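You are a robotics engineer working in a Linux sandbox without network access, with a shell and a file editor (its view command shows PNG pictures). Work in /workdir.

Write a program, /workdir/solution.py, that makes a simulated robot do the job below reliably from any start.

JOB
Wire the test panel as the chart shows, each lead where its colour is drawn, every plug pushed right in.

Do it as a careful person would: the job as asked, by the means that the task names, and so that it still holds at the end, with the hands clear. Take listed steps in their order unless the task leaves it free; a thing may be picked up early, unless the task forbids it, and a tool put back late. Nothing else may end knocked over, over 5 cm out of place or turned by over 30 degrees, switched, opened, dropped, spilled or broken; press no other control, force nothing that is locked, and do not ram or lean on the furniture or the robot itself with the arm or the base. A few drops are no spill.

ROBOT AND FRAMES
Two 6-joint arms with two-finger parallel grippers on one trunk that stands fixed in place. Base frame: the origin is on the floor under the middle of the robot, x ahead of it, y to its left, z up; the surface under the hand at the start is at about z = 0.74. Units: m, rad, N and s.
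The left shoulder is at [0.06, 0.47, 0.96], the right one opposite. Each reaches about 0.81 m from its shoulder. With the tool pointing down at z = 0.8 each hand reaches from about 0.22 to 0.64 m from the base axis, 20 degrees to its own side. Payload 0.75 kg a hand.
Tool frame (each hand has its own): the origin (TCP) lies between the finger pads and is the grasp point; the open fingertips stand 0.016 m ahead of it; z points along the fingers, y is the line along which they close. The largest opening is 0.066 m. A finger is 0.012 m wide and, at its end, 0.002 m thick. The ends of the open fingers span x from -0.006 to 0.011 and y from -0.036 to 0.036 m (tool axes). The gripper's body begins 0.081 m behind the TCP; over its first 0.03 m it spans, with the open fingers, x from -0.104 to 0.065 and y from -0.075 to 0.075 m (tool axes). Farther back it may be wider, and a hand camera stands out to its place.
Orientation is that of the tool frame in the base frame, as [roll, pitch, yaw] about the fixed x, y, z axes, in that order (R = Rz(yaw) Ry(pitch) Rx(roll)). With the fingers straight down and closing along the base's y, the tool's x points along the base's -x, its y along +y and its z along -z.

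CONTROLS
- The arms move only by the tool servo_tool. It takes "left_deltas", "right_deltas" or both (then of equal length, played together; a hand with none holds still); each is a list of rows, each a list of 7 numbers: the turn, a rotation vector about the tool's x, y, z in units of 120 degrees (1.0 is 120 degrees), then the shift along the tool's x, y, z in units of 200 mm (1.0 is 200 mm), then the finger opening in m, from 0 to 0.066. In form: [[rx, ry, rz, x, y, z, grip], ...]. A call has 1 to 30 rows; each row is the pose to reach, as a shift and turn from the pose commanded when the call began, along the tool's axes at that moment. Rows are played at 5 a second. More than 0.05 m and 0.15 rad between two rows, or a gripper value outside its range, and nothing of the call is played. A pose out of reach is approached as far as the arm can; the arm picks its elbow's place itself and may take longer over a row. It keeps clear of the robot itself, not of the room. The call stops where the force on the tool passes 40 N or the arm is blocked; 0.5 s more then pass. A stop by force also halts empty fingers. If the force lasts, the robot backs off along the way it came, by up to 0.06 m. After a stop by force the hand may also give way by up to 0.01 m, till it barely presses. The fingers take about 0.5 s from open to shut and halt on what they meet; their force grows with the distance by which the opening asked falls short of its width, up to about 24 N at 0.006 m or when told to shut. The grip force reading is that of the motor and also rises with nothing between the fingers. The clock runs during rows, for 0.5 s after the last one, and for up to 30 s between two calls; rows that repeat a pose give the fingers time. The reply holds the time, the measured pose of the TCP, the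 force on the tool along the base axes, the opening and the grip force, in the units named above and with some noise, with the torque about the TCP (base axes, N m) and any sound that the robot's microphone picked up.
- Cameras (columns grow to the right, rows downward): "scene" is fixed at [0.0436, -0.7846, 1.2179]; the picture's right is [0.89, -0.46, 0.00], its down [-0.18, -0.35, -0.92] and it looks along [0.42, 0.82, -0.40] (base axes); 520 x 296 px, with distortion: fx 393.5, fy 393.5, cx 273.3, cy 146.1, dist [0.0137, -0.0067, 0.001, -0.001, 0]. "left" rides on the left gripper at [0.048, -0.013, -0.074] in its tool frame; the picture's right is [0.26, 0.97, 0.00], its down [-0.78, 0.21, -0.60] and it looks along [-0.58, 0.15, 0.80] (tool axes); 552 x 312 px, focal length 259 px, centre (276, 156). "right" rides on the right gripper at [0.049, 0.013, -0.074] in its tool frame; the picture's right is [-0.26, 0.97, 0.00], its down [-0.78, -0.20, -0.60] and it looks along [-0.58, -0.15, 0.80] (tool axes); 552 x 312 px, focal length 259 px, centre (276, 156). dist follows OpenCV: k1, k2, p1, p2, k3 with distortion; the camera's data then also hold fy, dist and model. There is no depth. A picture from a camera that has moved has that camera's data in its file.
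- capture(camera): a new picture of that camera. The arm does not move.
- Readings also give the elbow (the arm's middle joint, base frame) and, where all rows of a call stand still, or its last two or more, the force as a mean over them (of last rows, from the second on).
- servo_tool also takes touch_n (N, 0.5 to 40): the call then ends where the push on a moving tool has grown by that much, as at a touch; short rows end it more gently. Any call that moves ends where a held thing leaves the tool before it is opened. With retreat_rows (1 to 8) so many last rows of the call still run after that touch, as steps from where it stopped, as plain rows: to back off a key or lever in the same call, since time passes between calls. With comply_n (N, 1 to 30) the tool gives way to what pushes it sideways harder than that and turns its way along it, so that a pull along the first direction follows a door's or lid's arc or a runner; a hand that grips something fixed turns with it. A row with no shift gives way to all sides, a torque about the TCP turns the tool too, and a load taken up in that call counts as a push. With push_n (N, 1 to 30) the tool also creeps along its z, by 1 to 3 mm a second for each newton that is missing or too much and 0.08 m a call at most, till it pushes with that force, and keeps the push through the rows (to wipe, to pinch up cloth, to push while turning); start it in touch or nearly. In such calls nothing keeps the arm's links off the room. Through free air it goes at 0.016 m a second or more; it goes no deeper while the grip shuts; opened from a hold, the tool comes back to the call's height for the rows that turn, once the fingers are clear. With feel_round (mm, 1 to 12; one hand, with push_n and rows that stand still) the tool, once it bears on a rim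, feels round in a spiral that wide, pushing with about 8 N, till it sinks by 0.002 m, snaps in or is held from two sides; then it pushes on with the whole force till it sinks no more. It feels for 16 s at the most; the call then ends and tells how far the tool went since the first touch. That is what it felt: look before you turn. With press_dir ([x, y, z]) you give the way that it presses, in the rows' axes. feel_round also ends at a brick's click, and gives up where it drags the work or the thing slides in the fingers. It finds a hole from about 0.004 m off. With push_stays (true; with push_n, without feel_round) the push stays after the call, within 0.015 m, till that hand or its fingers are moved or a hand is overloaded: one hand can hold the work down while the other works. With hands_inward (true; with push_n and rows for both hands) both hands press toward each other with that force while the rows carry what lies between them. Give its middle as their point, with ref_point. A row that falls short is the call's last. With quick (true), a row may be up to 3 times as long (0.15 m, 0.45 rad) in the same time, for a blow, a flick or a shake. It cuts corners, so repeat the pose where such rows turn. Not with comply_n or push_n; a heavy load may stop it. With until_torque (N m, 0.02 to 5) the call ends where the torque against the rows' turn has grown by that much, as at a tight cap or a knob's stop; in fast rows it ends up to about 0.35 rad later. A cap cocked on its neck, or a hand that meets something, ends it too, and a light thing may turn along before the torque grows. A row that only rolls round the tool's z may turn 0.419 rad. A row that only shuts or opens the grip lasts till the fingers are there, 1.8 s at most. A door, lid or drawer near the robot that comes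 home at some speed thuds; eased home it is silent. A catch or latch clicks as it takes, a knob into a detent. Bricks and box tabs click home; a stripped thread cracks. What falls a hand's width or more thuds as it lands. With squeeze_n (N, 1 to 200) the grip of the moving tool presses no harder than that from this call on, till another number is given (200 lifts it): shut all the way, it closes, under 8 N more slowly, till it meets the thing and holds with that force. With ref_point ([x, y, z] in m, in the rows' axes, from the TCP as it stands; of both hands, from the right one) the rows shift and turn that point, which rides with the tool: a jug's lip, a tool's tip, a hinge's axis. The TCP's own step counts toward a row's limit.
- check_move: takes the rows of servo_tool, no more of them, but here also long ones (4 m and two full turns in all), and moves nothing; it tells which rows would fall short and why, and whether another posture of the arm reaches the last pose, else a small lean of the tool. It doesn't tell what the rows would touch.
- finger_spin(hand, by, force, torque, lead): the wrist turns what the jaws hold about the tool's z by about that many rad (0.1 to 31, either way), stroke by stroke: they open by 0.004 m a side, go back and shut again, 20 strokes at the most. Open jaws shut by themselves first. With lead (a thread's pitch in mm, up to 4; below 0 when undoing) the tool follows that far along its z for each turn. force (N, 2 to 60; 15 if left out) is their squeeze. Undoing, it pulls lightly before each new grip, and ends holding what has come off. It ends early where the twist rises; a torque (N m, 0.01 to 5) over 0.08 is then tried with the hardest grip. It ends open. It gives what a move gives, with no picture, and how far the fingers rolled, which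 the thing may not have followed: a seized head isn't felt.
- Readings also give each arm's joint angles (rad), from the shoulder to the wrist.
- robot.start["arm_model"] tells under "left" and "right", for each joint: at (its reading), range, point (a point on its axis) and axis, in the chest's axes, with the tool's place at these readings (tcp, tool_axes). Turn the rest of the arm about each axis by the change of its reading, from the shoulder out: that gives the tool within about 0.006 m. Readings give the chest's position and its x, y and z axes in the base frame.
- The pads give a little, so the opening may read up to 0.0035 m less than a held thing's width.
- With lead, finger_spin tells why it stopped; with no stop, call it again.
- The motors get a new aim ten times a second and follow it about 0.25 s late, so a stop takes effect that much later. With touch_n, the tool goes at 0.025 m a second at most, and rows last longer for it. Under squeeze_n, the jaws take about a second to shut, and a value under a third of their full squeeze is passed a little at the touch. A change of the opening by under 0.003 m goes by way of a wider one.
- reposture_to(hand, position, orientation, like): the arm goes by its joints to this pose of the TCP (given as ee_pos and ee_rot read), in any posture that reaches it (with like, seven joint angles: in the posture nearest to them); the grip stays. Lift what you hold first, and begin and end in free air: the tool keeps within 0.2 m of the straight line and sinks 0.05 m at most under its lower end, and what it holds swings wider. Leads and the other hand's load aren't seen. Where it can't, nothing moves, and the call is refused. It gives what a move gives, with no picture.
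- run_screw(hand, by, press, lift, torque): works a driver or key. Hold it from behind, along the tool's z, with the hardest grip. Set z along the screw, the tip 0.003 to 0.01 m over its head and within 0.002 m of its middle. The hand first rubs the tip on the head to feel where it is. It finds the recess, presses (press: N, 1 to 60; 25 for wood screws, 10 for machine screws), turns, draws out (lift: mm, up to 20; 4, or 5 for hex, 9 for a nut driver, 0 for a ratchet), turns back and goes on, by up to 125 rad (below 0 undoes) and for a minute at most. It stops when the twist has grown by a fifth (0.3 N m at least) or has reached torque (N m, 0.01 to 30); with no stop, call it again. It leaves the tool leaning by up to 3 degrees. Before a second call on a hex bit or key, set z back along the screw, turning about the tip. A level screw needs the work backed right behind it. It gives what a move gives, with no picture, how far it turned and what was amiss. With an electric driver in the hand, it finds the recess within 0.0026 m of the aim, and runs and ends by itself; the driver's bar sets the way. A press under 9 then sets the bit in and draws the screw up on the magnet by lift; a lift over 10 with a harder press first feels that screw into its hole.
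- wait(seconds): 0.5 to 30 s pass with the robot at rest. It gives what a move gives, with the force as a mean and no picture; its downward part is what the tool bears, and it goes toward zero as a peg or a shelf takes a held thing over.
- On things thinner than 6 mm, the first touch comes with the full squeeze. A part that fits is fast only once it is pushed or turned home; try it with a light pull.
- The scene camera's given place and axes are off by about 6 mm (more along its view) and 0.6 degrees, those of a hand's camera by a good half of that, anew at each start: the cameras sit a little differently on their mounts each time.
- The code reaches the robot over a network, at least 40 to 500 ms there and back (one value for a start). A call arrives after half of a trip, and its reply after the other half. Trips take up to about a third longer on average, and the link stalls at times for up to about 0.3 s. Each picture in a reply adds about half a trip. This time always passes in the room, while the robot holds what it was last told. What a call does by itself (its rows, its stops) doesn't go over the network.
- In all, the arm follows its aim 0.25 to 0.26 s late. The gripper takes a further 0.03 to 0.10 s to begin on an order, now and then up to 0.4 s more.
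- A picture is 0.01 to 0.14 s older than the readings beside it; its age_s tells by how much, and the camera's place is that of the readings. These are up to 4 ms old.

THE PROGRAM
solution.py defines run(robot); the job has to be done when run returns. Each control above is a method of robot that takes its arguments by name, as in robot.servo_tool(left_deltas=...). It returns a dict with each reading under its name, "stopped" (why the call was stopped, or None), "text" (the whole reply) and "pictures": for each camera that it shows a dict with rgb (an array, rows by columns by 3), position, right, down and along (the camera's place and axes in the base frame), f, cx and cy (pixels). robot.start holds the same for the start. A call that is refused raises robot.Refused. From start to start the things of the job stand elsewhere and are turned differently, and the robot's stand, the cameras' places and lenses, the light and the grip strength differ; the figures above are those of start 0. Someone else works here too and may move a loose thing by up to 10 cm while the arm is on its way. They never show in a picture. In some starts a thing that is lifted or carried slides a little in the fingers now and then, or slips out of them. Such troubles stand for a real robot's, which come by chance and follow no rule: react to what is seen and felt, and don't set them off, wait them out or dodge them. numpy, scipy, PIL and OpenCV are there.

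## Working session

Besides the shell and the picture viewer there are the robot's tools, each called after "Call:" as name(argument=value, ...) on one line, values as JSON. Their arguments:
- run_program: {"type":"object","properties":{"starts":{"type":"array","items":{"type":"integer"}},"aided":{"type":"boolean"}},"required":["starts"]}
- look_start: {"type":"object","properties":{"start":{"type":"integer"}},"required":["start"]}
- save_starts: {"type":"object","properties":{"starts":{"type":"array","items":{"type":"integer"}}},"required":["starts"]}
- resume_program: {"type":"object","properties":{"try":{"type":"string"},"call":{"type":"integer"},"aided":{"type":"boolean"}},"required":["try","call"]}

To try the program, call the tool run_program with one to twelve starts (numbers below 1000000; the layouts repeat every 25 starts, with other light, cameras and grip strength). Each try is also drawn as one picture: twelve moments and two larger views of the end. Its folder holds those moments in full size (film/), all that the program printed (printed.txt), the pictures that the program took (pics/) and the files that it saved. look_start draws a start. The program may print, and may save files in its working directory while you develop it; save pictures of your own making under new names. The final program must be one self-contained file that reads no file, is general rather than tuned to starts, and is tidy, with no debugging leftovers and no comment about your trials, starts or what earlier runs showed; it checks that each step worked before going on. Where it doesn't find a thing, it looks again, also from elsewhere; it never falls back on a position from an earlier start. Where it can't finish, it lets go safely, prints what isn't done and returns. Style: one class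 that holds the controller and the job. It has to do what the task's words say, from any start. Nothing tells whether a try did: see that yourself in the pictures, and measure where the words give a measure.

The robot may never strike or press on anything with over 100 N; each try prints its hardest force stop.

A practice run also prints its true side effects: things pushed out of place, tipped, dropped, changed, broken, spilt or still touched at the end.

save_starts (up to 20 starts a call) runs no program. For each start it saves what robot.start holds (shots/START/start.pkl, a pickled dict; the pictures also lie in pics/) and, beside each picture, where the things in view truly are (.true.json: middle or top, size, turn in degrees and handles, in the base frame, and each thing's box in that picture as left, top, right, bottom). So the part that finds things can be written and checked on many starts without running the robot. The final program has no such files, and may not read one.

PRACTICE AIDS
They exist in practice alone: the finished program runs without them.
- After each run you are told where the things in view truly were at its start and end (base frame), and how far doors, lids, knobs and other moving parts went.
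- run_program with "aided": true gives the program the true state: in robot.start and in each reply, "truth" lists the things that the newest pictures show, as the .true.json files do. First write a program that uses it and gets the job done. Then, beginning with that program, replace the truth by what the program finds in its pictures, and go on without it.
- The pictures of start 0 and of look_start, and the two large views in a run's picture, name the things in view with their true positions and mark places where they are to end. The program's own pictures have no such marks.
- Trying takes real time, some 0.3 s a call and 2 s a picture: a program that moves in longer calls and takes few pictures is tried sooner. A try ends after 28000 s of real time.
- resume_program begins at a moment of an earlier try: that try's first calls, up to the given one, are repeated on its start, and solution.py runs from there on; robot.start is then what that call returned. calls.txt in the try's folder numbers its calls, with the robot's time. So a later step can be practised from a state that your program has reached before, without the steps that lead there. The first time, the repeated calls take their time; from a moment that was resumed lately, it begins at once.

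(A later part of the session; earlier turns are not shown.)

```bash
cd /workdir; sed -n 860,1290p wiring.py
```

```text
        behind = (self.on_panel(np.array([FACE[0] + 0.05, 0, 0])) - view.position) @ board[:, 2]
        ahead = rays[:, 2] < -0.3
        flat = (rays[ahead] * behind / rays[ahead, 2:]) @ [1, 1j, 0]
        match = self.match_layout(flat, pixels[ahead], 0.7, 2.0)
        if not match or len(match[0]) < 9:
            return {}
        covered = cv2.dilate(self.finger_mask(view).astype(np.float32), np.ones((9, 9)))
        around = np.array([(u, v) for u in (-1.5, 0, 1.5) for v in (-1.5, 0, 1.5)])
        paper = np.percentile(sample(view.grey, match[1][:, None] + 8 * around), 85)
        return {number: np.median(sample(view.rgb, uv + around), axis=0) / view.arm.white * 230 / paper
                for number, uv in enumerate(match[2])
                if self.inside(view, uv, 6) and sample(covered, uv) == 0}

    def read_chart(self):
        """Reads from the chart which two sockets each colour joins."""
        seen = {}
        for hand, azimuth, tilt, offset in (
                ("left", 0, 25, (-0.04, 0.05, 0.18)), ("left", -20, 40, (-0.06, 0.06, 0.17)),
                ("left", -20, 30, (-0.04, 0.12, 0.19)), ("left", -10, 35, (-0.08, 0.0, 0.2)),
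                ("right", 20, 40, (-0.06, -0.06, 0.17)), ("right", 0, 25, (-0.04, -0.05, 0.18))):
            arm = self.take_turn(hand)
            view = self.look_from(arm, self.on_panel(np.array(offset)), leaning(azimuth, tilt))
            for number, colour in self.chart_dots(view).items():
                seen.setdefault(number, []).append(colour)
            if len(seen) < len(SOCKETS):
                continue
            colours = {number: np.median(seen[number], axis=0) for number in seen}
            gaps = sorted((np.linalg.norm(colours[a] - colours[b]), a, b)
                          for a in colours for b in colours if a < b)
            self.leads = []
            for gap, a, b in gaps:
                if gap < 40 and a in colours and b in colours:
                    colour = (colours.pop(a) + colours.pop(b)) / 2
                    self.leads.append(SimpleNamespace(sockets=(a, b), colour=colour.astype(np.float32),
                                                      white=colour.min() > 190, place=None))
            if not colours:
                return
        raise Trouble("the chart could not be read")

    def take_turn(self, hand):
        """Moves the other arm out of this one's way."""
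        for arm in self.arms.values():
            if arm.name != hand and arm.side * self.tool(arm)[0][1] < 0.35:
                self.park(arm)
        return self.arms[hand]

    # ---------------------------------------------------------------------- plugs

    def outline(self, view, tip, axis):
        """Pixels, outward normals and weights of the outline of plugs (the axis points rearward)."""
        along, radius, angle, end, weight = OUTLINE.T
        tip, axis = tip[..., None, :], axis[..., None, :]
        ahead = ((view.position - tip) * axis).sum(axis=-1)
        toward = view.position - tip - ahead[..., None] * axis
        distance = np.linalg.norm(toward, axis=-1)
        toward = toward / distance[..., None]
        aside = np.cross(axis, toward)
        angle = np.where(end == 0, np.sign(angle) * np.arccos(np.minimum(radius / distance, 1)),
                         np.where(end * (ahead - along) > 0, np.pi - angle, angle))[..., None]
        radial = np.cos(angle) * toward + np.sin(angle) * aside
        points = tip + along[:, None] * axis + radius[:, None] * radial
        tangent = np.where(end[:, None] == 0, axis, np.cross(axis, radial))
        uv = self.project(view, points)
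        normals = unit((self.project(view, points + 1e-4 * tangent) - uv)[..., ::-1] * [1, -1] + 1e-9)
        outward = uv - self.project(view, tip + np.clip(along - end, PIN + 0.008, BARREL - 0.008)[:, None] * axis)
        outward = np.where(end[:, None] == 0, self.project(view, points + 1e-4 * radial) - uv, outward)
        normals *= np.sign((normals * outward).sum(axis=-1, keepdims=True))
        past = np.clip(along, PIN, BARREL) - along
        hidden = (past * (ahead - along) > 0) & (np.abs(past) * distance < RADIUS * np.abs(ahead - along))
        return uv, normals, weight * ~hidden * self.inside(view, uv, 2)

    def outline_score(self, view, tip, axis, reach=1.5):
        """How much of such an outline the picture shows, from 0 to 1."""
        uv, normals, weights = self.outline(view, tip, axis)
        step = np.linalg.norm(sample(view.smooth, uv + reach * normals)
                              - sample(view.smooth, uv - reach * normals), axis=-1)
        return (weights * step / (step + 25)).sum(axis=-1) / OUTLINE[:, 4].sum()

    def fit_plug(self, views, tip, axis, spread):
        """Moves a guessed plug onto the edges in pictures.

        The spread is that of the barrel's middle and of the axis, as a 6 x 6 matrix.
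        """
        start = np.r_[tip + MIDDLE * axis, axis]
        prior = np.linalg.inv(spread + 1e-12 * np.eye(6))
        prior[3:, 3:] += 1e4 * np.outer(axis, axis)
        state, steps = start.copy(), np.arange(-6, 6.01, 0.5)
        for softness in (3.0, 2.0, 1.5, 1.0, 0.8, 0.6, 0.6):
            trials = state + np.vstack([np.zeros(6), 1e-5 * np.eye(6)])
            axes = unit(trials[:, 3:])
            information, pull, support = prior.copy(), prior @ (start - state), []
            for view in views:
                uv, normals, weights = self.outline(view, trials[:, :3] - MIDDLE * axes, axes)
                jacobian = ((uv[1:] - uv[0]) * normals[0]).sum(axis=-1).T / 1e-5
                profile = sample(view.smooth, uv[0, :, None] + steps[:, None] * normals[0, :, None])
                slope = np.linalg.norm(profile[:, 2:] - profile[:, :-2], axis=-1)
                peak = (slope[:, 1:-1] >= slope[:, 2:]) & (slope[:, 1:-1] >= slope[:, :-2])
                merit = peak * np.sqrt(slope[:, 1:-1]) * np.exp(-0.25 * (steps[2:-2] / softness) ** 2)
                best = merit.argmax(axis=1)
                a, b, c = (slope[np.arange(len(best)), best + k] for k in range(3))
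                gaps = steps[best + 2] + np.clip(0.25 * (c - a) / (2 * b - a - c + 1e-6), -0.25, 0.25)
                sure = weights[0] * b ** 2 / (b ** 2 + 50) / (1 + (gaps / softness) ** 2) ** 2
                information += jacobian.T * sure @ jacobian / softness ** 2
                pull += jacobian.T @ (sure * gaps) / softness ** 2
                support.append(sure.sum() / OUTLINE[:, 4].sum())
            state += np.linalg.solve(information, pull)
        axis = unit(state[3:])
        return SimpleNamespace(tip=state[:3] - MIDDLE * axis, middle=state[:3], axis=axis,
                               support=np.array(support), spread=np.linalg.inv(information))

    @staticmethod
    def colour_gap(pixels, colour, darkest):
        """How far pixels are from a colour in any light or shade."""
        shade = np.clip(pixels @ colour / (colour @ colour), darkest, 1.25)
        gap = pixels - shade[..., None] * colour
        gap -= np.clip(gap.mean(axis=-1, keepdims=True), 0, 12)
        return np.sqrt(np.einsum("...k,...k", gap, gap)) / (pixels.max(axis=-1) + 40)

    def likeness(self, view, lead, shaded=True):
        """For each pixel, how much it looks like a lead's colour and unlike the others; white in shade is dark grey."""
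        pixels = view.smooth / view.arm.white
        if view.misfit is None:
            view.misfit = {other.sockets: self.colour_gap(pixels, other.colour, 0.33 if other.white else 0.15)
                           for other in self.leads}
        own = self.colour_gap(pixels, lead.colour, 0.18) if shaded and lead.white else view.misfit[lead.sockets]
        rival = np.min([misfit for key, misfit in view.misfit.items() if key != lead.sockets], axis=0)
        like = np.exp(-(own / 0.13) ** 2) / (1 + np.exp(np.clip((own - rival) / 0.02 - 2, -9, 9)))
        return like.astype(np.float32)

    def behind_panel(self, eye, points):
        eye, points = ((p - self.panel[:3]) @ about_z(self.panel[3]) for p in (eye, points))
        share = np.clip(points[..., 2:] / (points[..., 2:] - eye[2] - 1e-9), 0, 1)
        crossing = np.abs(points + share * (eye - points))[..., :2]
        return (points[..., 2] < 0) & (crossing < FACE).all(axis=-1)

    def hidden(self, view, points):
        """Which points a picture cannot show, being outside it or behind a finger or the panel."""
        uv = self.project(view, points)
        return (~self.inside(view, uv, 2) | (sample(view.fingers, uv) > 0)
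                | self.behind_panel(view.position, points))

    @staticmethod
    def find_bars(view, like):
        """Short bars of a colour: strength, pixel, angle and width of each, the strongest first."""
        bars = []
        for width in (9, 12, 16, 21, 28):
            small, tone = (cv2.resize(image, None, fx=8 / width, fy=8 / width, interpolation=cv2.INTER_AREA)
                           for image in (view.smooth, like))
            tone = cv2.blur(tone, (5, 5))
            rows, columns = np.nonzero(tone > 0.35)
            if not len(rows):
                continue
            small = cv2.GaussianBlur(small, (0, 0), 0.8)
            spots = np.c_[columns, rows].astype(np.float32)
            angles = np.arange(12) * np.pi / 12
            strength = []
            for angle in angles:
                along, across = np.array([[np.cos(angle), np.sin(angle)], [-np.sin(angle), np.cos(angle)]])
                offsets = np.array([-3.5, 0, 3.5])[:, None, None] * along + np.array([-6, -2, 2, 6])[:, None] * across
                c = sample(small, spots[:, None, None] + offsets)
                gaps = c[:, :, [0, 0, 3, 3]] - c[:, :, [1, 2, 1, 2]]
                edge = np.sqrt(np.einsum("ijkl,ijkl->ijk", gaps, gaps).min(axis=2))
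                strength.append((edge / (edge + 30)).mean(axis=1))
            merit = np.zeros(tone.shape, np.float32)
            merit[rows, columns] = np.max(strength, axis=0) * tone[rows, columns]
            peaks = ((merit == cv2.dilate(merit, np.ones((7, 7)))) & (merit > 0.12))[rows, columns]
            bars += [(merit[rows[k], columns[k]], (spots[k] + 0.5) * width / 8 - 0.5,
                      angles[np.argmax([row[k] for row in strength])], width) for k in np.nonzero(peaks)[0]]
        return sorted(bars, key=lambda bar: -bar[0])

    def plug_merit(self, views, likes, middle, axis):
        """How well pictures bear out plugs of a colour, one number for each picture."""
        merits = []
        for view, like in zip(views, likes):
            aside = unit(np.cross(axis, view.position - middle))
            spots = np.array([(s, side) for s in (-0.009, 0, 0.009) for side in (-0.003, 0.003)]
                             + [(s - MIDDLE, 0) for s in (0.046, 0.05, 0.055, 0.004, 0.008, 0.011)])
            points = middle[:, None] + spots[:, :1] * axis[:, None] + spots[:, 1:] * aside[:, None]
            tone = sample(like, self.project(view, points))
            merit = tone[:, :6].mean(axis=1) * (self.outline_score(view, middle - MIDDLE * axis, axis)
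                                                + 0.2 * (tone[:, 6:9] - tone[:, 9:]).mean(axis=1))
            merits.append(np.where(self.hidden(view, points[:, :6]).mean(axis=1) > 0.4, 0.15, merit))
        return np.array(merits)

    def find_plugs(self, views, lead, near=None, within=None):
        """Finds a lead's plugs, lying loose or else near a place, in pictures from different places."""
        likes = [self.likeness(view, lead, False) * (view.fingers == 0) for view in views]
        floor = self.panel[2] - PANEL_HEIGHT
        taken = self.on_panel(SOCKETS[list(self.seated)] + [0, 0, MIDDLE - PIN])
        guesses = []
        for view, like in zip(views, likes):
            count = 0
            for _, uv, angle, width in self.find_bars(view, like):
                ray = self.rays(view, uv)
                middles = view.position + ray * (2 * RADIUS * view.f / width * np.arange(0.7, 1.5, 0.015))[:, None]
                local = (middles - self.panel[:3]) @ about_z(self.panel[3])
                low = np.where((np.abs(local[:, :2]) < FACE).all(axis=1), self.panel[2], floor - 0.012)
                keep = (middles[:, 2] > low) & (local[:, 2] < 0.08) & (local[:, 0] < 0.2)
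                if near is not None:
                    keep = np.linalg.norm(middles - near, axis=1) < within
                keep &= (np.linalg.norm(middles[:, None] - taken, axis=2) > 0.009).all(axis=1)
                middles = middles[keep]
                if not len(middles):
                    continue
                tones = sum(np.where(self.hidden(v, middles), 0.4, sample(tone, self.project(v, middles)))
                            for v, tone in zip(views, likes)) - 0.2 * np.abs(middles[:, 2] - floor - RADIUS)
                middles = middles[np.argsort(-tones)[:12]]
                along = self.rays(view, uv + [np.cos(angle), np.sin(angle)]) - ray
                along = unit(along - unit(ray) * (along @ unit(ray)))
                swings = np.radians(np.r_[-60:61:20, 120:241:20])[:, None]
                axes = np.cos(swings) * along + np.sin(swings) * unit(ray)
                axes = axes[axes[:, 2] > -0.5]
                middles, axes = np.repeat(middles, len(axes), axis=0), np.tile(axes, (len(middles), 1))
                merits = self.plug_merit(views, likes, middles, axes).mean(axis=0)
                guesses.append((merits.max(), middles[merits.argmax()], axes[merits.argmax()]))
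                count += 1
                if count == 12:
                    break
        plugs = []
        for _, middle, axis in sorted(guesses, key=lambda guess: -guess[0])[:8]:
            trials = [self.refine_plug(views, likes, middle, way * axis, 0.004, 0.2) for way in (1, -1)]
            plugs.append(max(trials, key=lambda plug: plug.merit))
        found = []
        for plug in sorted(plugs, key=lambda plug: -plug.merit):
            if (np.linalg.norm(plug.middle - taken, axis=1) > 0.009).all() \
                    and all(np.linalg.norm(plug.middle - other.middle) > 0.011 for other in found):
                found.append(plug)
        return found

    def refine_plug(self, views, likes, middle, axis, shift, swing):
        """Searches round a guessed plug, then fits it to the edges; one picture alone hardly changes its distance."""
        random, sight = np.random.default_rng(0), unit(middle - views[0].position)
        scope = shift * (np.eye(3) - 0.85 * np.outer(sight, sight) * (len(views) == 1))
        for scale in (0.5, 0.25):
            steps = scale * random.normal(size=(2, 120, 3)) * (np.arange(120) > 0)[:, None]
            middles, axes = middle + steps[0] @ scope, unit(axis + steps[1] * swing)
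            best = self.plug_merit(views, likes, middles, axes).mean(axis=0).argmax()
            middle, axis = middles[best], axes[best]
        return self.fitted(views, likes, middle, axis, scope, swing * np.eye(3))

    def fitted(self, views, likes, middle, axis, shift, swing):
        """A guessed plug fitted to the pictures that show it, with its merit; shift and swing are 3 x 3 spreads."""
        showing = [view for view in views if not self.hidden(view, middle)] or views
        plug = self.fit_plug(showing, middle - MIDDLE * axis, axis, block_diag(shift @ shift, swing @ swing))
        plug.merits = self.plug_merit(views, likes, plug.middle[None], plug.axis[None])[:, 0]
        plug.merit = plug.merits.mean()
        return plug

    def laid_flat(self, views, likes, plug):
        """Lays a plug that was seen close to the mat or the face flat, unless the pictures speak against that."""
        floor = self.floor(plug.middle)
        rise = floor + RADIUS - plug.middle[2]
        if not -0.014 < rise < 0.03:
            return plug
        sight = unit(plug.middle - views[plug.merits.argmax()].position)
        axis = unit(plug.axis - sight * plug.axis[2] / sight[2])
        flat = max((self.fitted(views, likes, plug.middle + sight * rise / sight[2] + slide * axis, axis,
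                                np.diag([0.002, 0.002, 0.0002]), np.diag([0.04, 0.04, 0.002]))
                    for slide in (0, -0.002, 0.002, -0.005, 0.005)),
                   key=lambda other: other.merit + other.support.mean())
        sunk = max(floor + 0.001 - plug.middle[2] + 0.025 * abs(plug.axis[2]), 0)
        self.note("flat", 1000 * rise, plug.axis[2], plug.merit, plug.support, flat.merit, flat.support)
        return flat if flat.merit > plug.merit - (0.2 if abs(rise) < 0.003 else 0.05) - 50 * sunk else plug

    def trace_cable(self, views, lead, place):
        """The course of a cable that hangs down toward a place."""
        grid = np.arange(-0.08, 0.0801, 0.002)
        points = place + np.stack(np.meshgrid(np.arange(0.15, -0.03, -0.005), grid, grid, indexing="ij")[::-1], axis=-1)
        merits = []
        for view in views:
            ridge = np.linalg.norm(view.smooth - cv2.medianBlur(view.smooth.astype(np.uint8), 21), axis=2)
            ridge = cv2.GaussianBlur(ridge / (ridge + 25) * (0.1 + self.likeness(view, lead)), (0, 0), 1.3)
            uv = self.project(view, points)
            merits.append(sample(np.where(view.fingers > 0, np.float32(0.15), ridge), uv) * self.inside(view, uv))
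        merits = np.mean(merits, axis=0) + np.min(merits, axis=0)
        steps = np.array(list(product(range(-2, 3), repeat=2)))
        total, choices = merits[0], []
        for merit in merits[1:]:
            padded = np.pad(total, 2, constant_values=-9)
            ways = np.array([padded[2 + a:len(grid) + 2 + a, 2 + b:len(grid) + 2 + b] - 0.05 * (a * a + b * b)
                             for a, b in steps])
            choices.append(ways.argmax(axis=0))
            total = ways.max(axis=0) + merit
        cells = [np.unravel_index(total.argmax(), total.shape)]
        for choice in choices[::-1]:
            cells.insert(0, tuple(cells[0] + steps[choice[cells[0]]]))
        return np.array([level[cell] for level, cell in zip(points, cells)])

    def find_hanging(self, views, lead, place):
        """Finds the plug at the end of a hanging cable, and where the cable passes 0.1 m above it."""
        course = self.trace_cable(views, lead, place)
        likes = [self.likeness(view, lead) * (view.fingers == 0) for view in views]
        axes = np.array([UP] + [about_z(azimuth) @ about_y(tilt) @ UP for tilt in (0.3, 0.6, 0.9, 1.2)
                                for azimuth in np.arange(12) * np.pi / 6])
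        rears = course[course[:, 2] < place[2] + 0.08]
        middles, axes = (rears[:, None] - (PLUG - MIDDLE) * axes).reshape(-1, 3), np.tile(axes, (len(rears), 1))
        merits = self.plug_merit(views, likes, middles, axes).mean(axis=0) + 0.1 * axes[:, 2]
        plugs = [self.refine_plug(views, likes, middles[(merits * (axes[:, 2] == 1)).argmax()], UP, 0.005, 0.08)]
        for _ in range(4):
            best = merits.argmax()
            plugs.append(self.refine_plug(views, likes, middles[best], axes[best], 0.005, 0.25))
            merits[np.linalg.norm(middles - middles[best], axis=1) < 0.008] = 0
        plug = max(plugs, key=lambda plug: plug.merit + 2 * plug.support.mean() - 0.5 * np.arccos(plug.axis[2]))
        plug.cable = course[np.abs(course[:, 2] - plug.middle[2] - 0.123).argmin()]
        return plug

    def views_of(self, target, hand=None):
        """Yields pictures of a place, each from a direction unlike those before."""
        arm = self.take_turn(hand or ("left" if target[1] > 0 else "right"))
        arm.grip = OPEN
        offset, mounting = self.camera_mount(arm)
        options, sights = [], []
        for azimuth in range(-120, 121, 20):
            for tilt in (-30, -15, 0, 15):
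                axes = leaning(azimuth, tilt)
                sight = axes @ mounting @ unit(np.array([0, -0.12, 1]))
                distance = max(0.23, (self.panel[2] + 0.165 - target[2]) / -sight[2])
                position = target - distance * sight - axes @ offset
                q = self.easy_posture(arm, position, axes)
                if q is not None and self.room(position, axes, OPEN)[0] > 0.02:
                    behind = self.behind_panel(target - distance * sight, target - 0.01 * UP)
                    cost = 4 * distance + 2 * behind + 0.3 * self.strain(q)
                    options.append(SimpleNamespace(q=q, sight=sight, cost=cost))
        while options:
            best = min(options, key=lambda option: option.cost + 0.25 * np.abs(option.q - arm.q).max() + sum(
                4 * max(0.5 - np.linalg.norm(option.sight - sight), 0) for sight in sights))
            options = [option for option in options if option is not best]
            sights.append(best.sight)
            self.travel({arm.name: best.q})
            yield self.look(arm)

    def stations(self):
        """Places on the mat round the panel, the likeliest for a plug first."""
        spots = [(-0.15, 0), (-0.12, 0.22), (0.06, 0.22), (0.06, -0.22), (-0.12, -0.22),
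                 (0, 0.07), (0, -0.07), (-0.15, 0.11), (-0.15, -0.11), (-0.03, 0.33), (-0.03, -0.33)]
        heights = [0 if (np.abs(spot) < FACE).all() else -PANEL_HEIGHT for spot in spots]
        return list(self.on_panel(np.c_[spots, heights] + RADIUS * UP))

    def take_stock(self):
        """Notes roughly where each lead lies."""
        merits = {lead.sockets: 0.3 for lead in self.leads}
        for station in self.stations()[:5]:
            views = list(islice(self.views_of(station), 2))
            for lead in self.leads:
                plugs = self.find_plugs(views, lead) if views else []
                self.note("stock", lead.sockets, [(p.middle.round(3).tolist(), float(round(p.merit, 2))) for p in plugs[:3] if p.merit > 0.2])
                if plugs and plugs[0].merit > merits[lead.sockets]:
                    merits[lead.sockets], lead.place = plugs[0].merit, plugs[0].middle

    def locate(self, lead):
        """Finds a lead's loose plugs where they should be, or else anywhere round the panel."""
        places = self.stations()
        if lead.place is not None:
            places = [lead.place] + sorted(places, key=lambda place: np.linalg.norm(place - lead.place))
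        for place in places:
            views = []
            for view in islice(self.views_of(place), 3 if place is lead.place else 2):
                views.append(view)
                if len(views) < 2:
                    continue
                plugs = self.find_plugs(views, lead)
                self.note("found", [(p.middle.round(3).tolist(), p.axis.round(2).tolist(), p.merits.round(2).tolist(), p.support.round(2).tolist()) for p in plugs[:3]])
                plugs = [plug for plug in plugs if plug.support.mean() > 0.3]
                plugs = [plug for plug in plugs if plug.merit > max(0.4, 0.6 * plugs[0].merit)]
                if plugs:
                    lead.place, likes = plugs[0].middle, [self.likeness(view, lead) for view in views]
                    return [self.laid_flat(views, likes, plug) for plug in plugs[:2]], views
        raise Trouble("a plug was not found")

    # ------------------------------------------------------------------- planning

    def hand_points(self, opening):
        finger = self.skins[0] + [0, opening / 2, 0]
        return np.vstack([finger, finger * [1, -1, 1], self.skins[1]])

    def hand_tree(self, position, axes, opening, held=None):
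        points = self.hand_points(opening)
        if held:
            points = np.vstack([points, held.tip + np.arange(0, 0.08, 0.01)[:, None] * held.axis])
        return cKDTree(position + points @ axes.T)

    def gap(self, tree, position, axes, opening):
        """The distance, up to 0.06 m, of a hand from the points of the other."""
        points = position + self.hand_points(opening)[::2] @ axes.T
        return min(tree.query(points, distance_upper_bound=0.06)[0].min(), 0.06)

    def obstacles(self, position, axes, opening):
        """The hand's room from solid things, and from a plug and its cable in each socket."""
        points = self.hand_points(opening)
        margin = np.interp(points[:, 2], [-0.08, 0.016], [0.003, 0.0])
        points = position + points @ axes.T
        x, y, z = ((points - self.panel[:3]) @ about_z(self.panel[3])).T
        u, v, _ = ((points - self.chart[:3]) @ about_z(self.chart[3])).T
        beyond = np.array([np.abs(x) - FACE[0], np.abs(y) - FACE[1], z])
        solid = np.min([z + PANEL_HEIGHT + 0.001,
                        np.linalg.norm(np.maximum(beyond, 0), axis=0) + np.minimum(beyond.max(axis=0), 0),
                        np.max([0.9 * (CHART[0] + 0.45 * z - u), np.abs(v) - CHART[1], z - CHART[2]], axis=0)], axis=0)
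        low = z < 0.09
        away, z = np.sqrt((x[low] - SOCKETS[:, :1]) ** 2 + (y[low] - SOCKETS[:, 1:2]) ** 2), z[low]
        gaps = np.sqrt(away ** 2 + np.maximum(z - PLUG + PIN + 0.003, 0) ** 2) - RADIUS - margin[low]
        crowding = np.clip(1 - away / 0.035, 0, 1) * np.clip((0.085 - z) / 0.04, 0, 1)
        return (solid - margin).min(), gaps.min(axis=1, initial=0.06), crowding.max(axis=1, initial=0)

    def room(self, position, axes, opening):
        """The hand's room from solid things and seated plugs, and how far it intrudes where cables rise."""
        solid, gaps, crowding = self.obstacles(position, axes, opening)
        return gaps[list(self.seated)].min(initial=solid), crowding[list(self.seated)].sum()

    def easy_posture(self, arm, position, axes):
        """The posture for a pose with the wrist bent forward, clear of its limits and the trunk; or None."""
        wrist = position - arm.hand * axes[:, 2] - arm.shoulder
        if np.hypot(wrist[0], wrist[2] + 0.11) < 0.14:
            return None
        return next((q for q in self.postures(arm, position, axes, MARGINS) if q[4] > 0.22), None)

    @staticmethod
    def strain(q):
        """A cost for postures near the end of the reach or with a nearly straight wrist."""
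        return 3 * max(0.9 - q[2], 0) + 3 * max(0.45 - q[4], 0) + 0.1 * abs(q[3]) + 0.05 * abs(q[5])

    @staticmethod
    def facing(arm, position, tilt, swivel=0):
        """Tool axes with the fingers leaning away from the shoulder, or by a swivel more across."""
        away = position - arm.shoulder
        return leaning(np.degrees(np.arctan2(away[1], away[0])) - arm.side * swivel, tilt)

    @staticmethod
    def grasped(angle):
        """A plug in the tool frame, its pin turned from the fingers toward the camera by an angle."""
        axis = -np.array([np.sin(np.radians(angle)), 0, np.cos(np.radians(angle))])
        return SimpleNamespace(tip=PINCH - MIDDLE * axis, axis=axis)
```

```bash
cd /workdir; sed -n 1290,1720p wiring.py
```

```text
        return SimpleNamespace(tip=PINCH - MIDDLE * axis, axis=axis)

    @staticmethod
    def angle_of(held):
        return np.degrees(np.arctan2(-held.axis[0], -held.axis[2]))

    @staticmethod
    def upright(held, azimuth):
        """Tool axes that make a held plug vertical, with the fingers leaning toward an azimuth."""
        ahead = unit(UP - held.axis * held.axis[2])
        return about_z(np.radians(azimuth)) @ np.array([ahead, np.cross(held.axis, ahead), held.axis])

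    @staticmethod
    def placed(held, position, axes):
        """A held plug in the base frame."""
        tip, axis = position + axes @ held.tip, axes @ held.axis
        return SimpleNamespace(tip=tip, axis=axis, middle=tip + MIDDLE * axis, rear=tip + PLUG * axis)

    def over(self, held, number, azimuth, height):
        """The pose that holds a plug upright with its tip at a height over a socket."""
        axes = self.upright(held, azimuth)
        return self.on_panel(SOCKETS[number]) + height * UP - axes @ held.tip, axes

    def ways_in(self, arm, held, number):
        """The ways to put a held plug into a socket: azimuth, cost, and added cost of a plug in each socket."""
        ways, others = [np.r_[0, BARRED, np.zeros(len(SOCKETS))]], (SOCKETS - SOCKETS[number])[:, :2]
        usable = USABLE[0] < self.angle_of(held) < USABLE[1] and abs((PINCH - held.tip) @ held.axis - 0.031) < 0.011
        for azimuth in range(-120, 121, 5) if usable else ():
            position, axes = self.over(held, number, azimuth, -PIN)
            low = self.easy_posture(arm, position - 0.008 * UP, axes)
            if low is None or self.easy_posture(arm, position + 0.05 * UP, axes) is None:
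                continue
            solid, gaps, crowding = self.obstacles(position + 0.002 * UP, axes, CLEAR)
            tight = np.interp(np.r_[solid, gaps], [-0.0041, -0.004, 0.002], [BARRED, 1.2, 0])
            sight = ((axes @ (arm.mount[0] - held.tip)) @ about_z(self.panel[3]))[:2]
            aside = np.linalg.norm(others - np.clip(others @ sight / (sight @ sight), 0, 1)[:, None] * sight, axis=1)
            outward = azimuth * arm.side
            added = tight[1:] + 0.6 * crowding + 3 * np.clip(1 - aside / 0.03, 0, 1)
            added[number] = 0
            ways.append(np.r_[azimuth, tight[0] + self.strain(low) + abs(outward + 30) / 120 + max(outward, 0) / 40, added])
        return np.array(ways)

    @staticmethod
    def costs_of(ways, filled):
        return ways[:, 1] + ways[:, 2:][:, list(filled)].sum(axis=1)

    def way_in(self, arm, held, number, chance=0.0):
        """The cost and azimuth of the best way to put a held plug into a socket."""
        ways = self.ways_in(arm, held, number)
        costs = self.costs_of(ways, self.seated) + chance * self.random.random(len(ways))
        return costs.min(), ways[costs.argmin(), 0]

    def all_ways(self, numbers):
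        return {(hand, number): self.ways_in(self.arms[hand], self.grasped(48), number)
                for hand in HANDS for number in numbers}

    def share_out(self, lead, filled, ways):
        """Decides which hand fills which socket of a lead after some others are filled; gives the cost."""
        numbers = sorted(lead.sockets, key=lambda number: -SOCKETS[number, 0])
        costs = {(hand, number): (self.costs_of(ways[hand, number], list(filled) + numbers[:k]).min()
                                  + 6 * max(-self.arms[hand].side * SOCKETS[number, 1] - 0.02, 0)) ** 2
                 for hand in HANDS for k, number in enumerate(numbers)}
        cost, hands = min((sum(costs[pair] for pair in zip(hands, numbers)) + (hands[0] == hands[1]) * (8 + len(filled)),
                           hands) for hands in product(HANDS, repeat=2))
        lead.hands = dict(zip(numbers, hands))
        return cost

    def plan(self):
        """Puts the leads in the order in which the plugs already seated are least in the way."""
        ways, plans = self.all_ways(range(len(SOCKETS))), [(0, [])]
        for _ in self.leads:
            longer = {}
            for (cost, order), lead in product(plans, self.leads):
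                filled = [number for earlier in order for number in earlier.sockets]
                if lead.sockets[0] not in filled:
                    lateness = 2 * len(order) * SOCKETS[list(lead.sockets), 0].sum()
                    longer.setdefault(frozenset(filled + list(lead.sockets)), []).append(
                        (cost + self.share_out(lead, filled, ways) + lateness, order + [lead]))
            plans = [min(options, key=lambda plan: plan[0]) for options in longer.values()]
        self.leads = plans[0][1]

    def duties(self, arm, lead):
        """The free sockets of a lead that an arm is to fill."""
        return [number for number, hand in lead.hands.items() if hand == arm.name and number not in self.seated]

    def choices(self, arm, lead, angles):
        """Holds by which an arm may take a plug, each with the cost of going on from it."""
        holds, numbers = [self.grasped(angle) for angle in angles], self.duties(arm, lead)
        return [(arm, held, min([7] + [self.way_in(arm, held, number)[0] for number in numbers])
                 + abs(angle - 44) / 45) for held, angle in zip(holds, angles)]

    @staticmethod
    def cable_room(arm, plug, position, axes):
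        """How far the cable of a hanging plug passes in front of the motor, or on its inner side."""
        x, y, z = axes.T @ (plug.cable - position) - PINCH
        front = z * np.sin(np.radians(GRAZING)) - x * np.cos(np.radians(GRAZING))
        aside = -arm.side * y - 0.026
        return np.hypot(max(front, 0), max(aside, 0)) + min(max(front, aside), 0)

    def best_grasp(self, plug, choices, tree=None, chance=0.0, like=None):
        """The best way to take a plug, among choices of an arm, a hold and a cost.

        If the plug hangs from the other hand, the tree holds that hand's points.
        """
        grasps, hanging = [SimpleNamespace(cost=np.inf)], tree is not None
        across = unit(np.cross(plug.axis, [1, 0.02, 0.03] if abs(plug.axis[2]) > 0.7 else UP))
        for (arm, held, cost), slant, roll in product(choices, (0, -0.2, 0.2, -0.4, 0.4) if hanging else (0,),
                                                      np.radians(range(0, 360, 10))):
            axis, opening = unit(held.axis + [0, slant, 0]), AROUND + 0.015 * abs(slant)
            inner, outer = unit(UP - axis * axis[2]), turn(roll * plug.axis) @ across
            axes = np.array([plug.axis, outer, np.cross(plug.axis, outer)]).T @ [axis, inner, np.cross(axis, inner)]
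            position, ahead = plug.middle - axes @ PINCH, axes[:, 2]
            retreat = -ahead if hanging else unit(UP - ahead)
            q = self.easy_posture(arm, position, axes) if ahead[2] < 0.3 else None
            if q is None or self.easy_posture(arm, position + APPROACH * retreat, axes) is None:
                continue
            room, crowding = self.room(position + 0.002 * UP, axes, opening)
            if room < -0.002:
                continue
            total = (cost + self.strain(q) + 0.5 * crowding + 500 * max(0.001 - room, 0) + 3 * axes[2, 1] ** 2
                     + 1.5 * slant ** 2 + chance * self.random.random())
            if hanging:
                total += (2 * max(0.3 - ahead[0], 0) + 60 * max(0.025 - self.cable_room(arm, plug, position, axes), 0)
                          + 60 * max(0.05 - self.gap(tree, position - 0.012 * ahead, axes, opening), 0)
                          - 2.2 * axes[2, 1] ** 2 + (0 if like is None else 1.5 - np.trace(axes.T @ like) / 2))
            grasps.append(SimpleNamespace(cost=total, arm=arm, plug=plug, axis=axis, axes=axes,
                                          position=position, retreat=retreat, opening=opening))
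        return min(grasps, key=lambda grasp: grasp.cost)

    def lookout(self, arm, number, azimuth, shunned):
        """A posture, unlike some others, from which an arm sees a socket from the side while the other fills it."""
        worker, socket = self.other(arm), self.on_panel(SOCKETS[number])
        pose = self.over(worker.held, number, azimuth, 0.008)
        tree = self.hand_tree(*pose, 2 * RADIUS)
        first = unit((socket - pose[0] - pose[1] @ worker.mount[0])[:2])
        offset, mounting = self.camera_mount(arm)
        plugs = self.on_panel(SOCKETS[list(self.seated)])
        shunned = [unit(socket - self.camera_at(arm, q)[0]) for q in shunned]
        options = []
        free = np.array([[-0.42, -0.43, 1], [0.42, -0.43, 1]] if arm.held else [[0, -0.25, 1]])
        for heading, tilt, ray, distance in product(range(-130, 131, 10), (10, 20, 30, 40, 50), unit(free),
                                                    (0.2, 0.24, 0.28)):
            axes = leaning(heading, tilt)
            sight = axes @ mounting @ ray
            position = socket - distance * sight - axes @ offset
            q = self.easy_posture(arm, position, axes)
            if q is None or position[2] < socket[2] + 0.075:
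                continue
            if arm.held and np.linalg.norm(self.placed(arm.held, position, axes).rear - socket
                                           - (PLUG - PIN) * UP) > SPAN:
                continue
            line = socket + 0.018 * UP - np.linspace(0.02, 0.2, 31)[:, None] * sight
            blocked = (np.linalg.norm((line[:, None] - plugs)[..., :2], axis=2) < 0.012) \
                & (line[:, 2:] < socket[2] + 0.05)
            options.append((self.strain(q) + 2.5 * (first @ unit(sight[:2])) ** 2 + 5 * distance
                            + 0.7 * blocked.any() + 250 * max(0.012 - tree.query(line[3:])[0].min(), 0)
                            + 8 * max(socket[2] + ABOVE - position[2], 0)
                            + sum(5 * max(0.4 - np.linalg.norm(sight - other), 0) for other in shunned),
                            q, position, axes))
        for _, q, position, axes in sorted(options, key=lambda option: option[0]):
            if self.room(position, axes, arm.grip)[0] > 0.02 and all(
                    self.gap(tree, position - rise * UP, axes, arm.grip) > 0.038 for rise in (0, 0.03, -0.035)):
                return q
        raise Trouble("there is no room for both hands")

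    def within_reach(self, arm, position, axes):
        """The posture for a pose, or for the nearest one toward the shoulder."""
        for share in np.arange(0, 0.6, 0.015):
            q = self.easy_posture(arm, position + share * (arm.shoulder - position) * [1, 1, 0], axes)
            if q is not None:
                return q
        raise Trouble(f"the {arm.name} arm cannot reach {np.round(position, 3)}")

    def shifted(self, arm, q, height, aside=0.0):
        """A posture like a given one, raised to a height and drawn toward the shoulder as need be."""
        position, axes = self.tool_at(arm, q)
        position = np.r_[position[0], position[1] + arm.side * aside, max(position[2], height)]
        for share in np.arange(0, 0.6, 0.015):
            for other in self.postures(arm, position + share * (arm.shoulder - position) * [1, 1, 0], axes, 0.03):
                if other[4] * q[4] > 0 and np.abs(other - q).max() < 2:
                    return other
        return q

    def blend(self, arm, first, last, count):
        """Postures that turn the wrist's joints evenly while the TCP keeps to a straight line."""
        start, end = self.forward(arm, first)[0], self.forward(arm, last)[0]
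        path = []
        for share in np.arange(1, count) / count:
            q = first + share * (last - first)
            for _ in range(3):
                here = self.forward(arm, q)[0]
                jacobian = np.array([self.forward(arm, q + d)[0] - here for d in 1e-4 * np.eye(6)[:3]]).T / 1e-4
                q[:3] += np.linalg.solve(jacobian.T @ jacobian + 0.001 * np.eye(3),
                                         jacobian.T @ (start + share * (end - start) - here))
                q[2] = max(q[2], 0.5)
            path.append(q)
        return path + [last]

    def route(self, stops):
        """Paths through equally many postures for each hand given, which the hands reach together."""
        arms = [self.arms[hand] for hand in stops]
        paths = {hand: [] for hand in stops}
        firsts = [arm.q for arm in arms]
        for lasts in zip(*stops.values()):
            way = max(max(np.abs(b - a).max() / 0.11,
                          np.linalg.norm(self.forward(arm, b)[0] - self.forward(arm, a)[0]) / 0.03)
                      for arm, a, b in zip(arms, firsts, lasts))
            if way > 0.1 or not paths[arms[0].name]:
                for arm, a, b in zip(arms, firsts, lasts):
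                    paths[arm.name] += self.blend(arm, a, b, int(way) + 1)
                firsts = lasts
        return paths

    def clearance(self, paths):
        """The least room that the hands have on paths, from things high up and from each other."""
        least = 0.06
        for k in range(len(next(iter(paths.values())))):
            poses = [(*self.tool_at(arm, paths[arm.name][k] if arm.name in paths else arm.q), arm.grip)
                     for arm in self.arms.values()]
            least = min([least, self.gap(self.hand_tree(*poses[0]), *poses[1]) - 0.01]
                        + [self.room(*pose)[0] for pose in poses if pose[0][2] > self.panel[2] + 0.1])
        return least

    def travel(self, goals, height=ABOVE):
        """Takes hands up, across at a height over the panel's face, and down to postures."""
        tries = []
        for rise, aside in ((0, 0), (0.03, 0), (0, 0.025), (0.03, 0.04), (0.07, 0), (0.12, 0.02)):
            level = self.panel[2] + height + rise
            paths = self.route({hand: [self.shifted(self.arms[hand], q, level, aside)
                                       for q in (self.arms[hand].q, goal)] + [goal]
                                for hand, goal in goals.items()})
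            tries.append((self.clearance(paths), paths))
            if tries[-1][0] > 0.012:
                break
        for hand in goals:
            self.arms[hand].drift = np.zeros(6)
        self.follow(max(tries, key=lambda trial: trial[0])[1])

    # ------------------------------------------------------------------- grasping

    def holds(self, arm):
        """Tells by the fingers' opening whether an arm still has its plug."""
        if not 0.007 < self.reply[arm.name + "_width"] < 0.0135:
            arm.held = None
        return arm.held is not None

    def hold_tone(self, view, tips, axes, colour):
        """How much of the barrel of plugs, placed in the tool frame, has a colour in a picture."""
        aside = unit(np.cross(axes, view.position - tips))
        spots = np.array(list(product(np.linspace(PIN + 0.002, BARREL - 0.002, 6), (-0.003, 0, 0.003))))
        points = tips[:, None] + spots[:, :1] * axes[:, None] + spots[:, 1:] * aside[:, None]
        pixels = sample(view.smooth, self.project(view, points)) / view.arm.white
        return np.exp(-(self.colour_gap(pixels, colour, 0.15) / 0.13) ** 2).mean(axis=1)

    def fit_hold(self, view, held, swing, slide, depth):
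        """The hold that best fits a picture, among those swung, slid and set deeper from a given one."""
        shares = np.array(list(product(*(np.linspace(-1, 1, count) for count in (7, 25, 5)))))
        angles = np.radians(self.angle_of(held) + swing * shares[:, 0])
        axes = -np.c_[np.sin(angles), 0 * angles, np.cos(angles)]
        along = (PINCH - held.tip) @ held.axis
        tips = (held.tip + along * held.axis + (slide * shares[:, 1:2] - along) * axes
                + depth * shares[:, 2:] * np.cross(axes, [0, 1, 0]))
        local, colour = self.hand_view(view), view.arm.colour
        best = (self.outline_score(local, tips, axes, 1.0) + 0.4 * self.hold_tone(local, tips, axes, colour)
                - 0.02 * np.abs(shares).sum(axis=1)).argmax()
        fit = self.fit_plug([local], tips[best], axes[best], np.diag([0.001, 0.0004, 0.001, 0.035, 0.015, 0.035]) ** 2)
        fit.tone = self.hold_tone(local, fit.tip[None], fit.axis[None], colour)[0]
        fit.merit = fit.support[0] + 0.4 * fit.tone
        return fit

    def check_hold(self, arm, view, doubt=False):
        """Measures how the plug sits between the fingers, if it is in doubt or has shifted."""
        if not self.holds(arm):
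            raise Trouble("a plug is not between the fingers")
        held, local = arm.held, self.hand_view(view)

        def shift(first, second):
            rows = [self.project(local, plug.tip + np.array([[0], [PIN], [BARREL]]) * plug.axis)[:, 1]
                    for plug in (first, second)]
            return np.abs(rows[0] - rows[1]).max()

        fits = [self.fit_hold(view, held, 2, 0.001, 0.0005)]
        if fits[0].merit < 0.85:
            fits.append(self.fit_hold(view, held, 9, 0.006, 0.002))
        if fits[-1].merit < 0.8 and doubt:
            others = [self.fit_hold(view, self.grasped(angle), 12, 0.014, 0.004) for angle in range(15, 166, 25)]
            fits += [fit for fit in others if fit.support[0] > 0.42]
        best = max(fits, key=lambda fit: fit.merit - 0.07 * (fit is not fits[0]))
        fit = min((fit for fit in fits if shift(fit, best) < 3), key=lambda fit: -fit.axis @ held.axis)
        self.note("hold", arm.name, 1000 * fit.tip, self.angle_of(fit), fit.support, fit.tone, "was", 1000 * held.tip, self.angle_of(held), fits[0].merit, shift(fit, held))
        if fit.support[0] > 0.3 and fit.tone > 0.55 and (doubt or shift(fit, held) > 3):
            arm.held = fit

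    def sight_again(self, plug, lead, views):
        """Finds a plug again in the first of some pictures; the others help if it has not moved."""
        view, likes = views[0], [self.likeness(view, lead) for view in views]
        seen = self.refine_plug(views, likes, plug.middle, plug.axis, 0.004, 0.06)
        seen = self.refine_plug([view], likes[:1], seen.middle, seen.axis, 0.002, 0.03)
        if seen.support[0] < 0.55:
            sight = unit(seen.middle - view.position)
            moved = max((self.refine_plug([view], likes[:1], seen.middle + way * sight, seen.axis, 0.005, swing)
                         for way in (-0.01, -0.005, 0, 0.005, 0.01, 0.017, 0.024) for swing in (0.06, 0.2)),
                        key=lambda other: other.merit + 2 * other.support[0])
            if moved.merit > seen.merit - 0.03 and moved.support[0] > seen.support[0] + 0.13:
                seen = moved
        if seen.support[0] > 0.5:
            seen = self.fitted([view], likes[:1], seen.middle, seen.axis, 0.002 * np.eye(3), 0.03 * np.eye(3))
        seen = self.laid_flat([view], likes[:1], seen)
        if seen.merit < 0.25 or seen.support[0] < 0.22:
            self.note("lost", seen.middle, seen.merit, seen.support)
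            raise Trouble("a plug is not where it was seen")
        return seen

    def take(self, grasp, plug, lead):
        """Grasps a plug just seen from a few centimetres off, looking at it again on the way."""
        arm, axes = grasp.arm, grasp.axes
        floor = self.floor(plug.middle)
        lying = plug.middle[2] < floor + 0.025
        for distance, tolerance in ((0.015, 0), (0, 0), (0, 0.002), (0, 0.003), (0, 0.004)):
            before = plug
            if not distance:
                plug = self.sight_again(plug, lead, [self.look(arm)])
            turned = turn(np.cross(axes @ grasp.axis, plug.axis)) @ axes
            if distance and self.easy_posture(arm, plug.middle - turned @ PINCH, turned) is not None and self.room(
                    plug.middle - turned @ PINCH + 0.002 * UP, turned, grasp.opening)[0] > 0.0005:
                axes = turned
            goal = plug.middle - axes @ PINCH
            goal[2] += max(0, floor + 0.0003 - (goal + axes @ (FINGER[2] * [1, 0, 1]))[2])
            position, now = self.tool(arm)
            miss = now.T @ (goal + axes @ PINCH - position) - PINCH
            self.note("plug", plug.middle, plug.axis, plug.support, plug.merit, 1000 * (plug.middle - before.middle), "miss", 1000 * miss)
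            if np.linalg.norm(miss * [1, 0.4, 1]) < tolerance * (1 + 0.8 * lying):
                break
            self.line(arm, goal + distance * grasp.retreat, axes, speed=0.05,
                      push=0 if lying and not distance else None)
        else:
            raise Trouble("the fingers did not get round a plug")
        axis = unit(now.T @ plug.axis * [1, 0, 1])
        self.shut(arm, SimpleNamespace(tip=now.T @ (plug.middle - position) * [1, 0, 1] - MIDDLE * axis, axis=axis), lead)

    def shut(self, arm, held, lead):
        """Closes the fingers on a plug."""
        try:
            self.set_grip(arm, 0.0)
        except Trouble:
            self.set_grip(arm, 0.0)
        arm.held, arm.colour = held, lead.colour
        if not self.holds(arm):
            raise Trouble("the fingers missed a plug")

    def let_go(self, arm, opening=CLEAR):
        """Relaxes the arm, opens the fingers a little and draws them back."""
        self.line(arm, self.tool(arm)[0] + 0.001 * UP, push=0)
        self.set_grip(arm, opening)
        arm.held = None
        position, axes = self.tool(arm)
        self.line(arm, position + 0.045 * unit(0.4 * UP - axes[:, 2]), speed=0.08)

    def pick_up(self, lead):
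        """Takes a plug that lies loose."""
        plugs, views = self.locate(lead)
        choices = [choice for arm in self.arms.values()
                   for choice in self.choices(arm, lead, (48, 55, 65, 78, 90, 105))]
        for _ in range(3):
            grasp = min((self.best_grasp(plug, choices, chance=0.5 * lead.mishaps) for plug in plugs),
                        key=lambda grasp: grasp.cost - (grasp.cost < np.inf and 3 * grasp.plug.merit))
            if grasp.cost == np.inf:
                raise Trouble("a plug lies where no hand can take it")
            self.note("pick", lead.sockets, grasp.arm.name, grasp.cost, self.angle_of(grasp), grasp.axes[:, 2])
            arm = self.take_turn(grasp.arm.name)
            arm.grip = grasp.opening
            self.travel({arm.name: self.easy_posture(arm, grasp.position + APPROACH * grasp.retreat, grasp.axes)})
            views = [self.look(arm)] + views
            plugs = [self.sight_again(grasp.plug, lead, views)]
            if plugs[0].axis @ grasp.plug.axis > 0.975:
                break
        self.take(grasp, plugs[0], lead)
        self.line(arm, self.tool(arm)[0] + 0.03 * UP)
        self.check_hold(arm, self.look(arm), True)

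    def resting_places(self, arm, lead):
        """Yields ways to lay a held plug on the face or the mat: cost, pose, posture, and the plug as it would lie."""
        other, plugs = self.other(arm), self.on_panel(SOCKETS[list(self.seated)])
        anchors = [self.on_panel(SOCKETS[number]) + (PLUG - PIN) * UP for number in lead.sockets if number in self.seated]
        if other.held:
            anchors.append(self.placed(other.held, *self.tool(other)).rear)
        for x, y in product((-0.155, -0.13, -0.056, -0.028), np.arange(-0.171, 0.18, 0.038)):
            spot = self.on_panel(np.array([x, y, 0]))
            spot[2] = self.floor(spot)
            faint = lead.white and spot[2] == self.panel[2]
            for tilt, azimuth in product((0, 15, 30, 45), range(0, 360, 20)):
                axes = self.facing(arm, spot, tilt) @ about_z(np.radians(azimuth))
                axis = axes @ arm.held.axis
                level = unit(axis * [1, 1, 0] + 1e-9)
                ends = spot + np.array([[-0.01], [0.03], [0.06]]) * level
                if not -0.5 < axis[2] < 0.9 or any(self.floor(end + aside) != spot[2] for end in ends for aside in
                                                   0.015 * np.array([[1, 1, 0], [1, -1, 0], [-1, 1, 0], [-1, -1, 0]])):
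                    continue
                position = spot + (0.004 + PLUG * max(-axis[2], 0)) * UP - axes @ arm.held.tip
                position[2] = max(position[2], spot[2] + 0.02)
                q = self.easy_posture(arm, position, axes)
                if q is None or any(np.linalg.norm(anchor - ends[2]) > 0.24 for anchor in anchors):
                    continue
                cost = (self.strain(q) + np.interp(axis[2], [-0.5, -0.2, 0, 0.8, 0.9], [4, 0, 0, 1.2, 4]) + 5 * faint
                        + 0.1 * abs(q[5] - arm.q[5])
                        + sum(0.7 - 0.7 * unit(anchor - ends[2]) @ level
                              + 200 * max(np.linalg.norm(anchor - ends[2]) - 0.195, 0) for anchor in anchors)
                        + 40 * np.maximum(0.05 - np.linalg.norm((plugs[:, None] - ends)[..., :2], axis=2), 0).sum())
                yield cost, (position, axes), q, SimpleNamespace(middle=spot + RADIUS * UP + MIDDLE * level, axis=level)

    def lay_down(self, arm, lead):
        """Lays the held plug where the hand that is to go on with it can take it."""
        other = self.other(arm)
        choices = self.choices(other if self.duties(other, lead) and not other.held else arm, lead, (48, 55))
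        options = []
        for cost, pose, q, plug in sorted(self.resting_places(arm, lead), key=lambda place: place[0]):
            if len(options) < 80 and self.room(*pose, AROUND)[0] > 0.002:
                options.append((cost + min(self.best_grasp(plug, choices).cost, 12)
                                + 0.3 * lead.mishaps * self.random.random(), pose, q, plug))
        if not options:
            raise Trouble("there is no place to lay a plug down")
        cost, (position, axes), q, plug = min(options, key=lambda option: option[0])
        self.note("lay", arm.name, cost, plug.middle, plug.axis, axes[:, 2], axes @ arm.held.axis, len(options))
        self.come_level()
        if not other.held:
            self.take_turn(arm.name)
        self.travel({arm.name: self.shifted(arm, q, position[2] + 0.03)}, 0.1)
        self.look(arm)
        self.line(arm, position, axes, speed=0.05, push=0)
        self.let_go(arm, AROUND)
        lead.place = plug.middle
```

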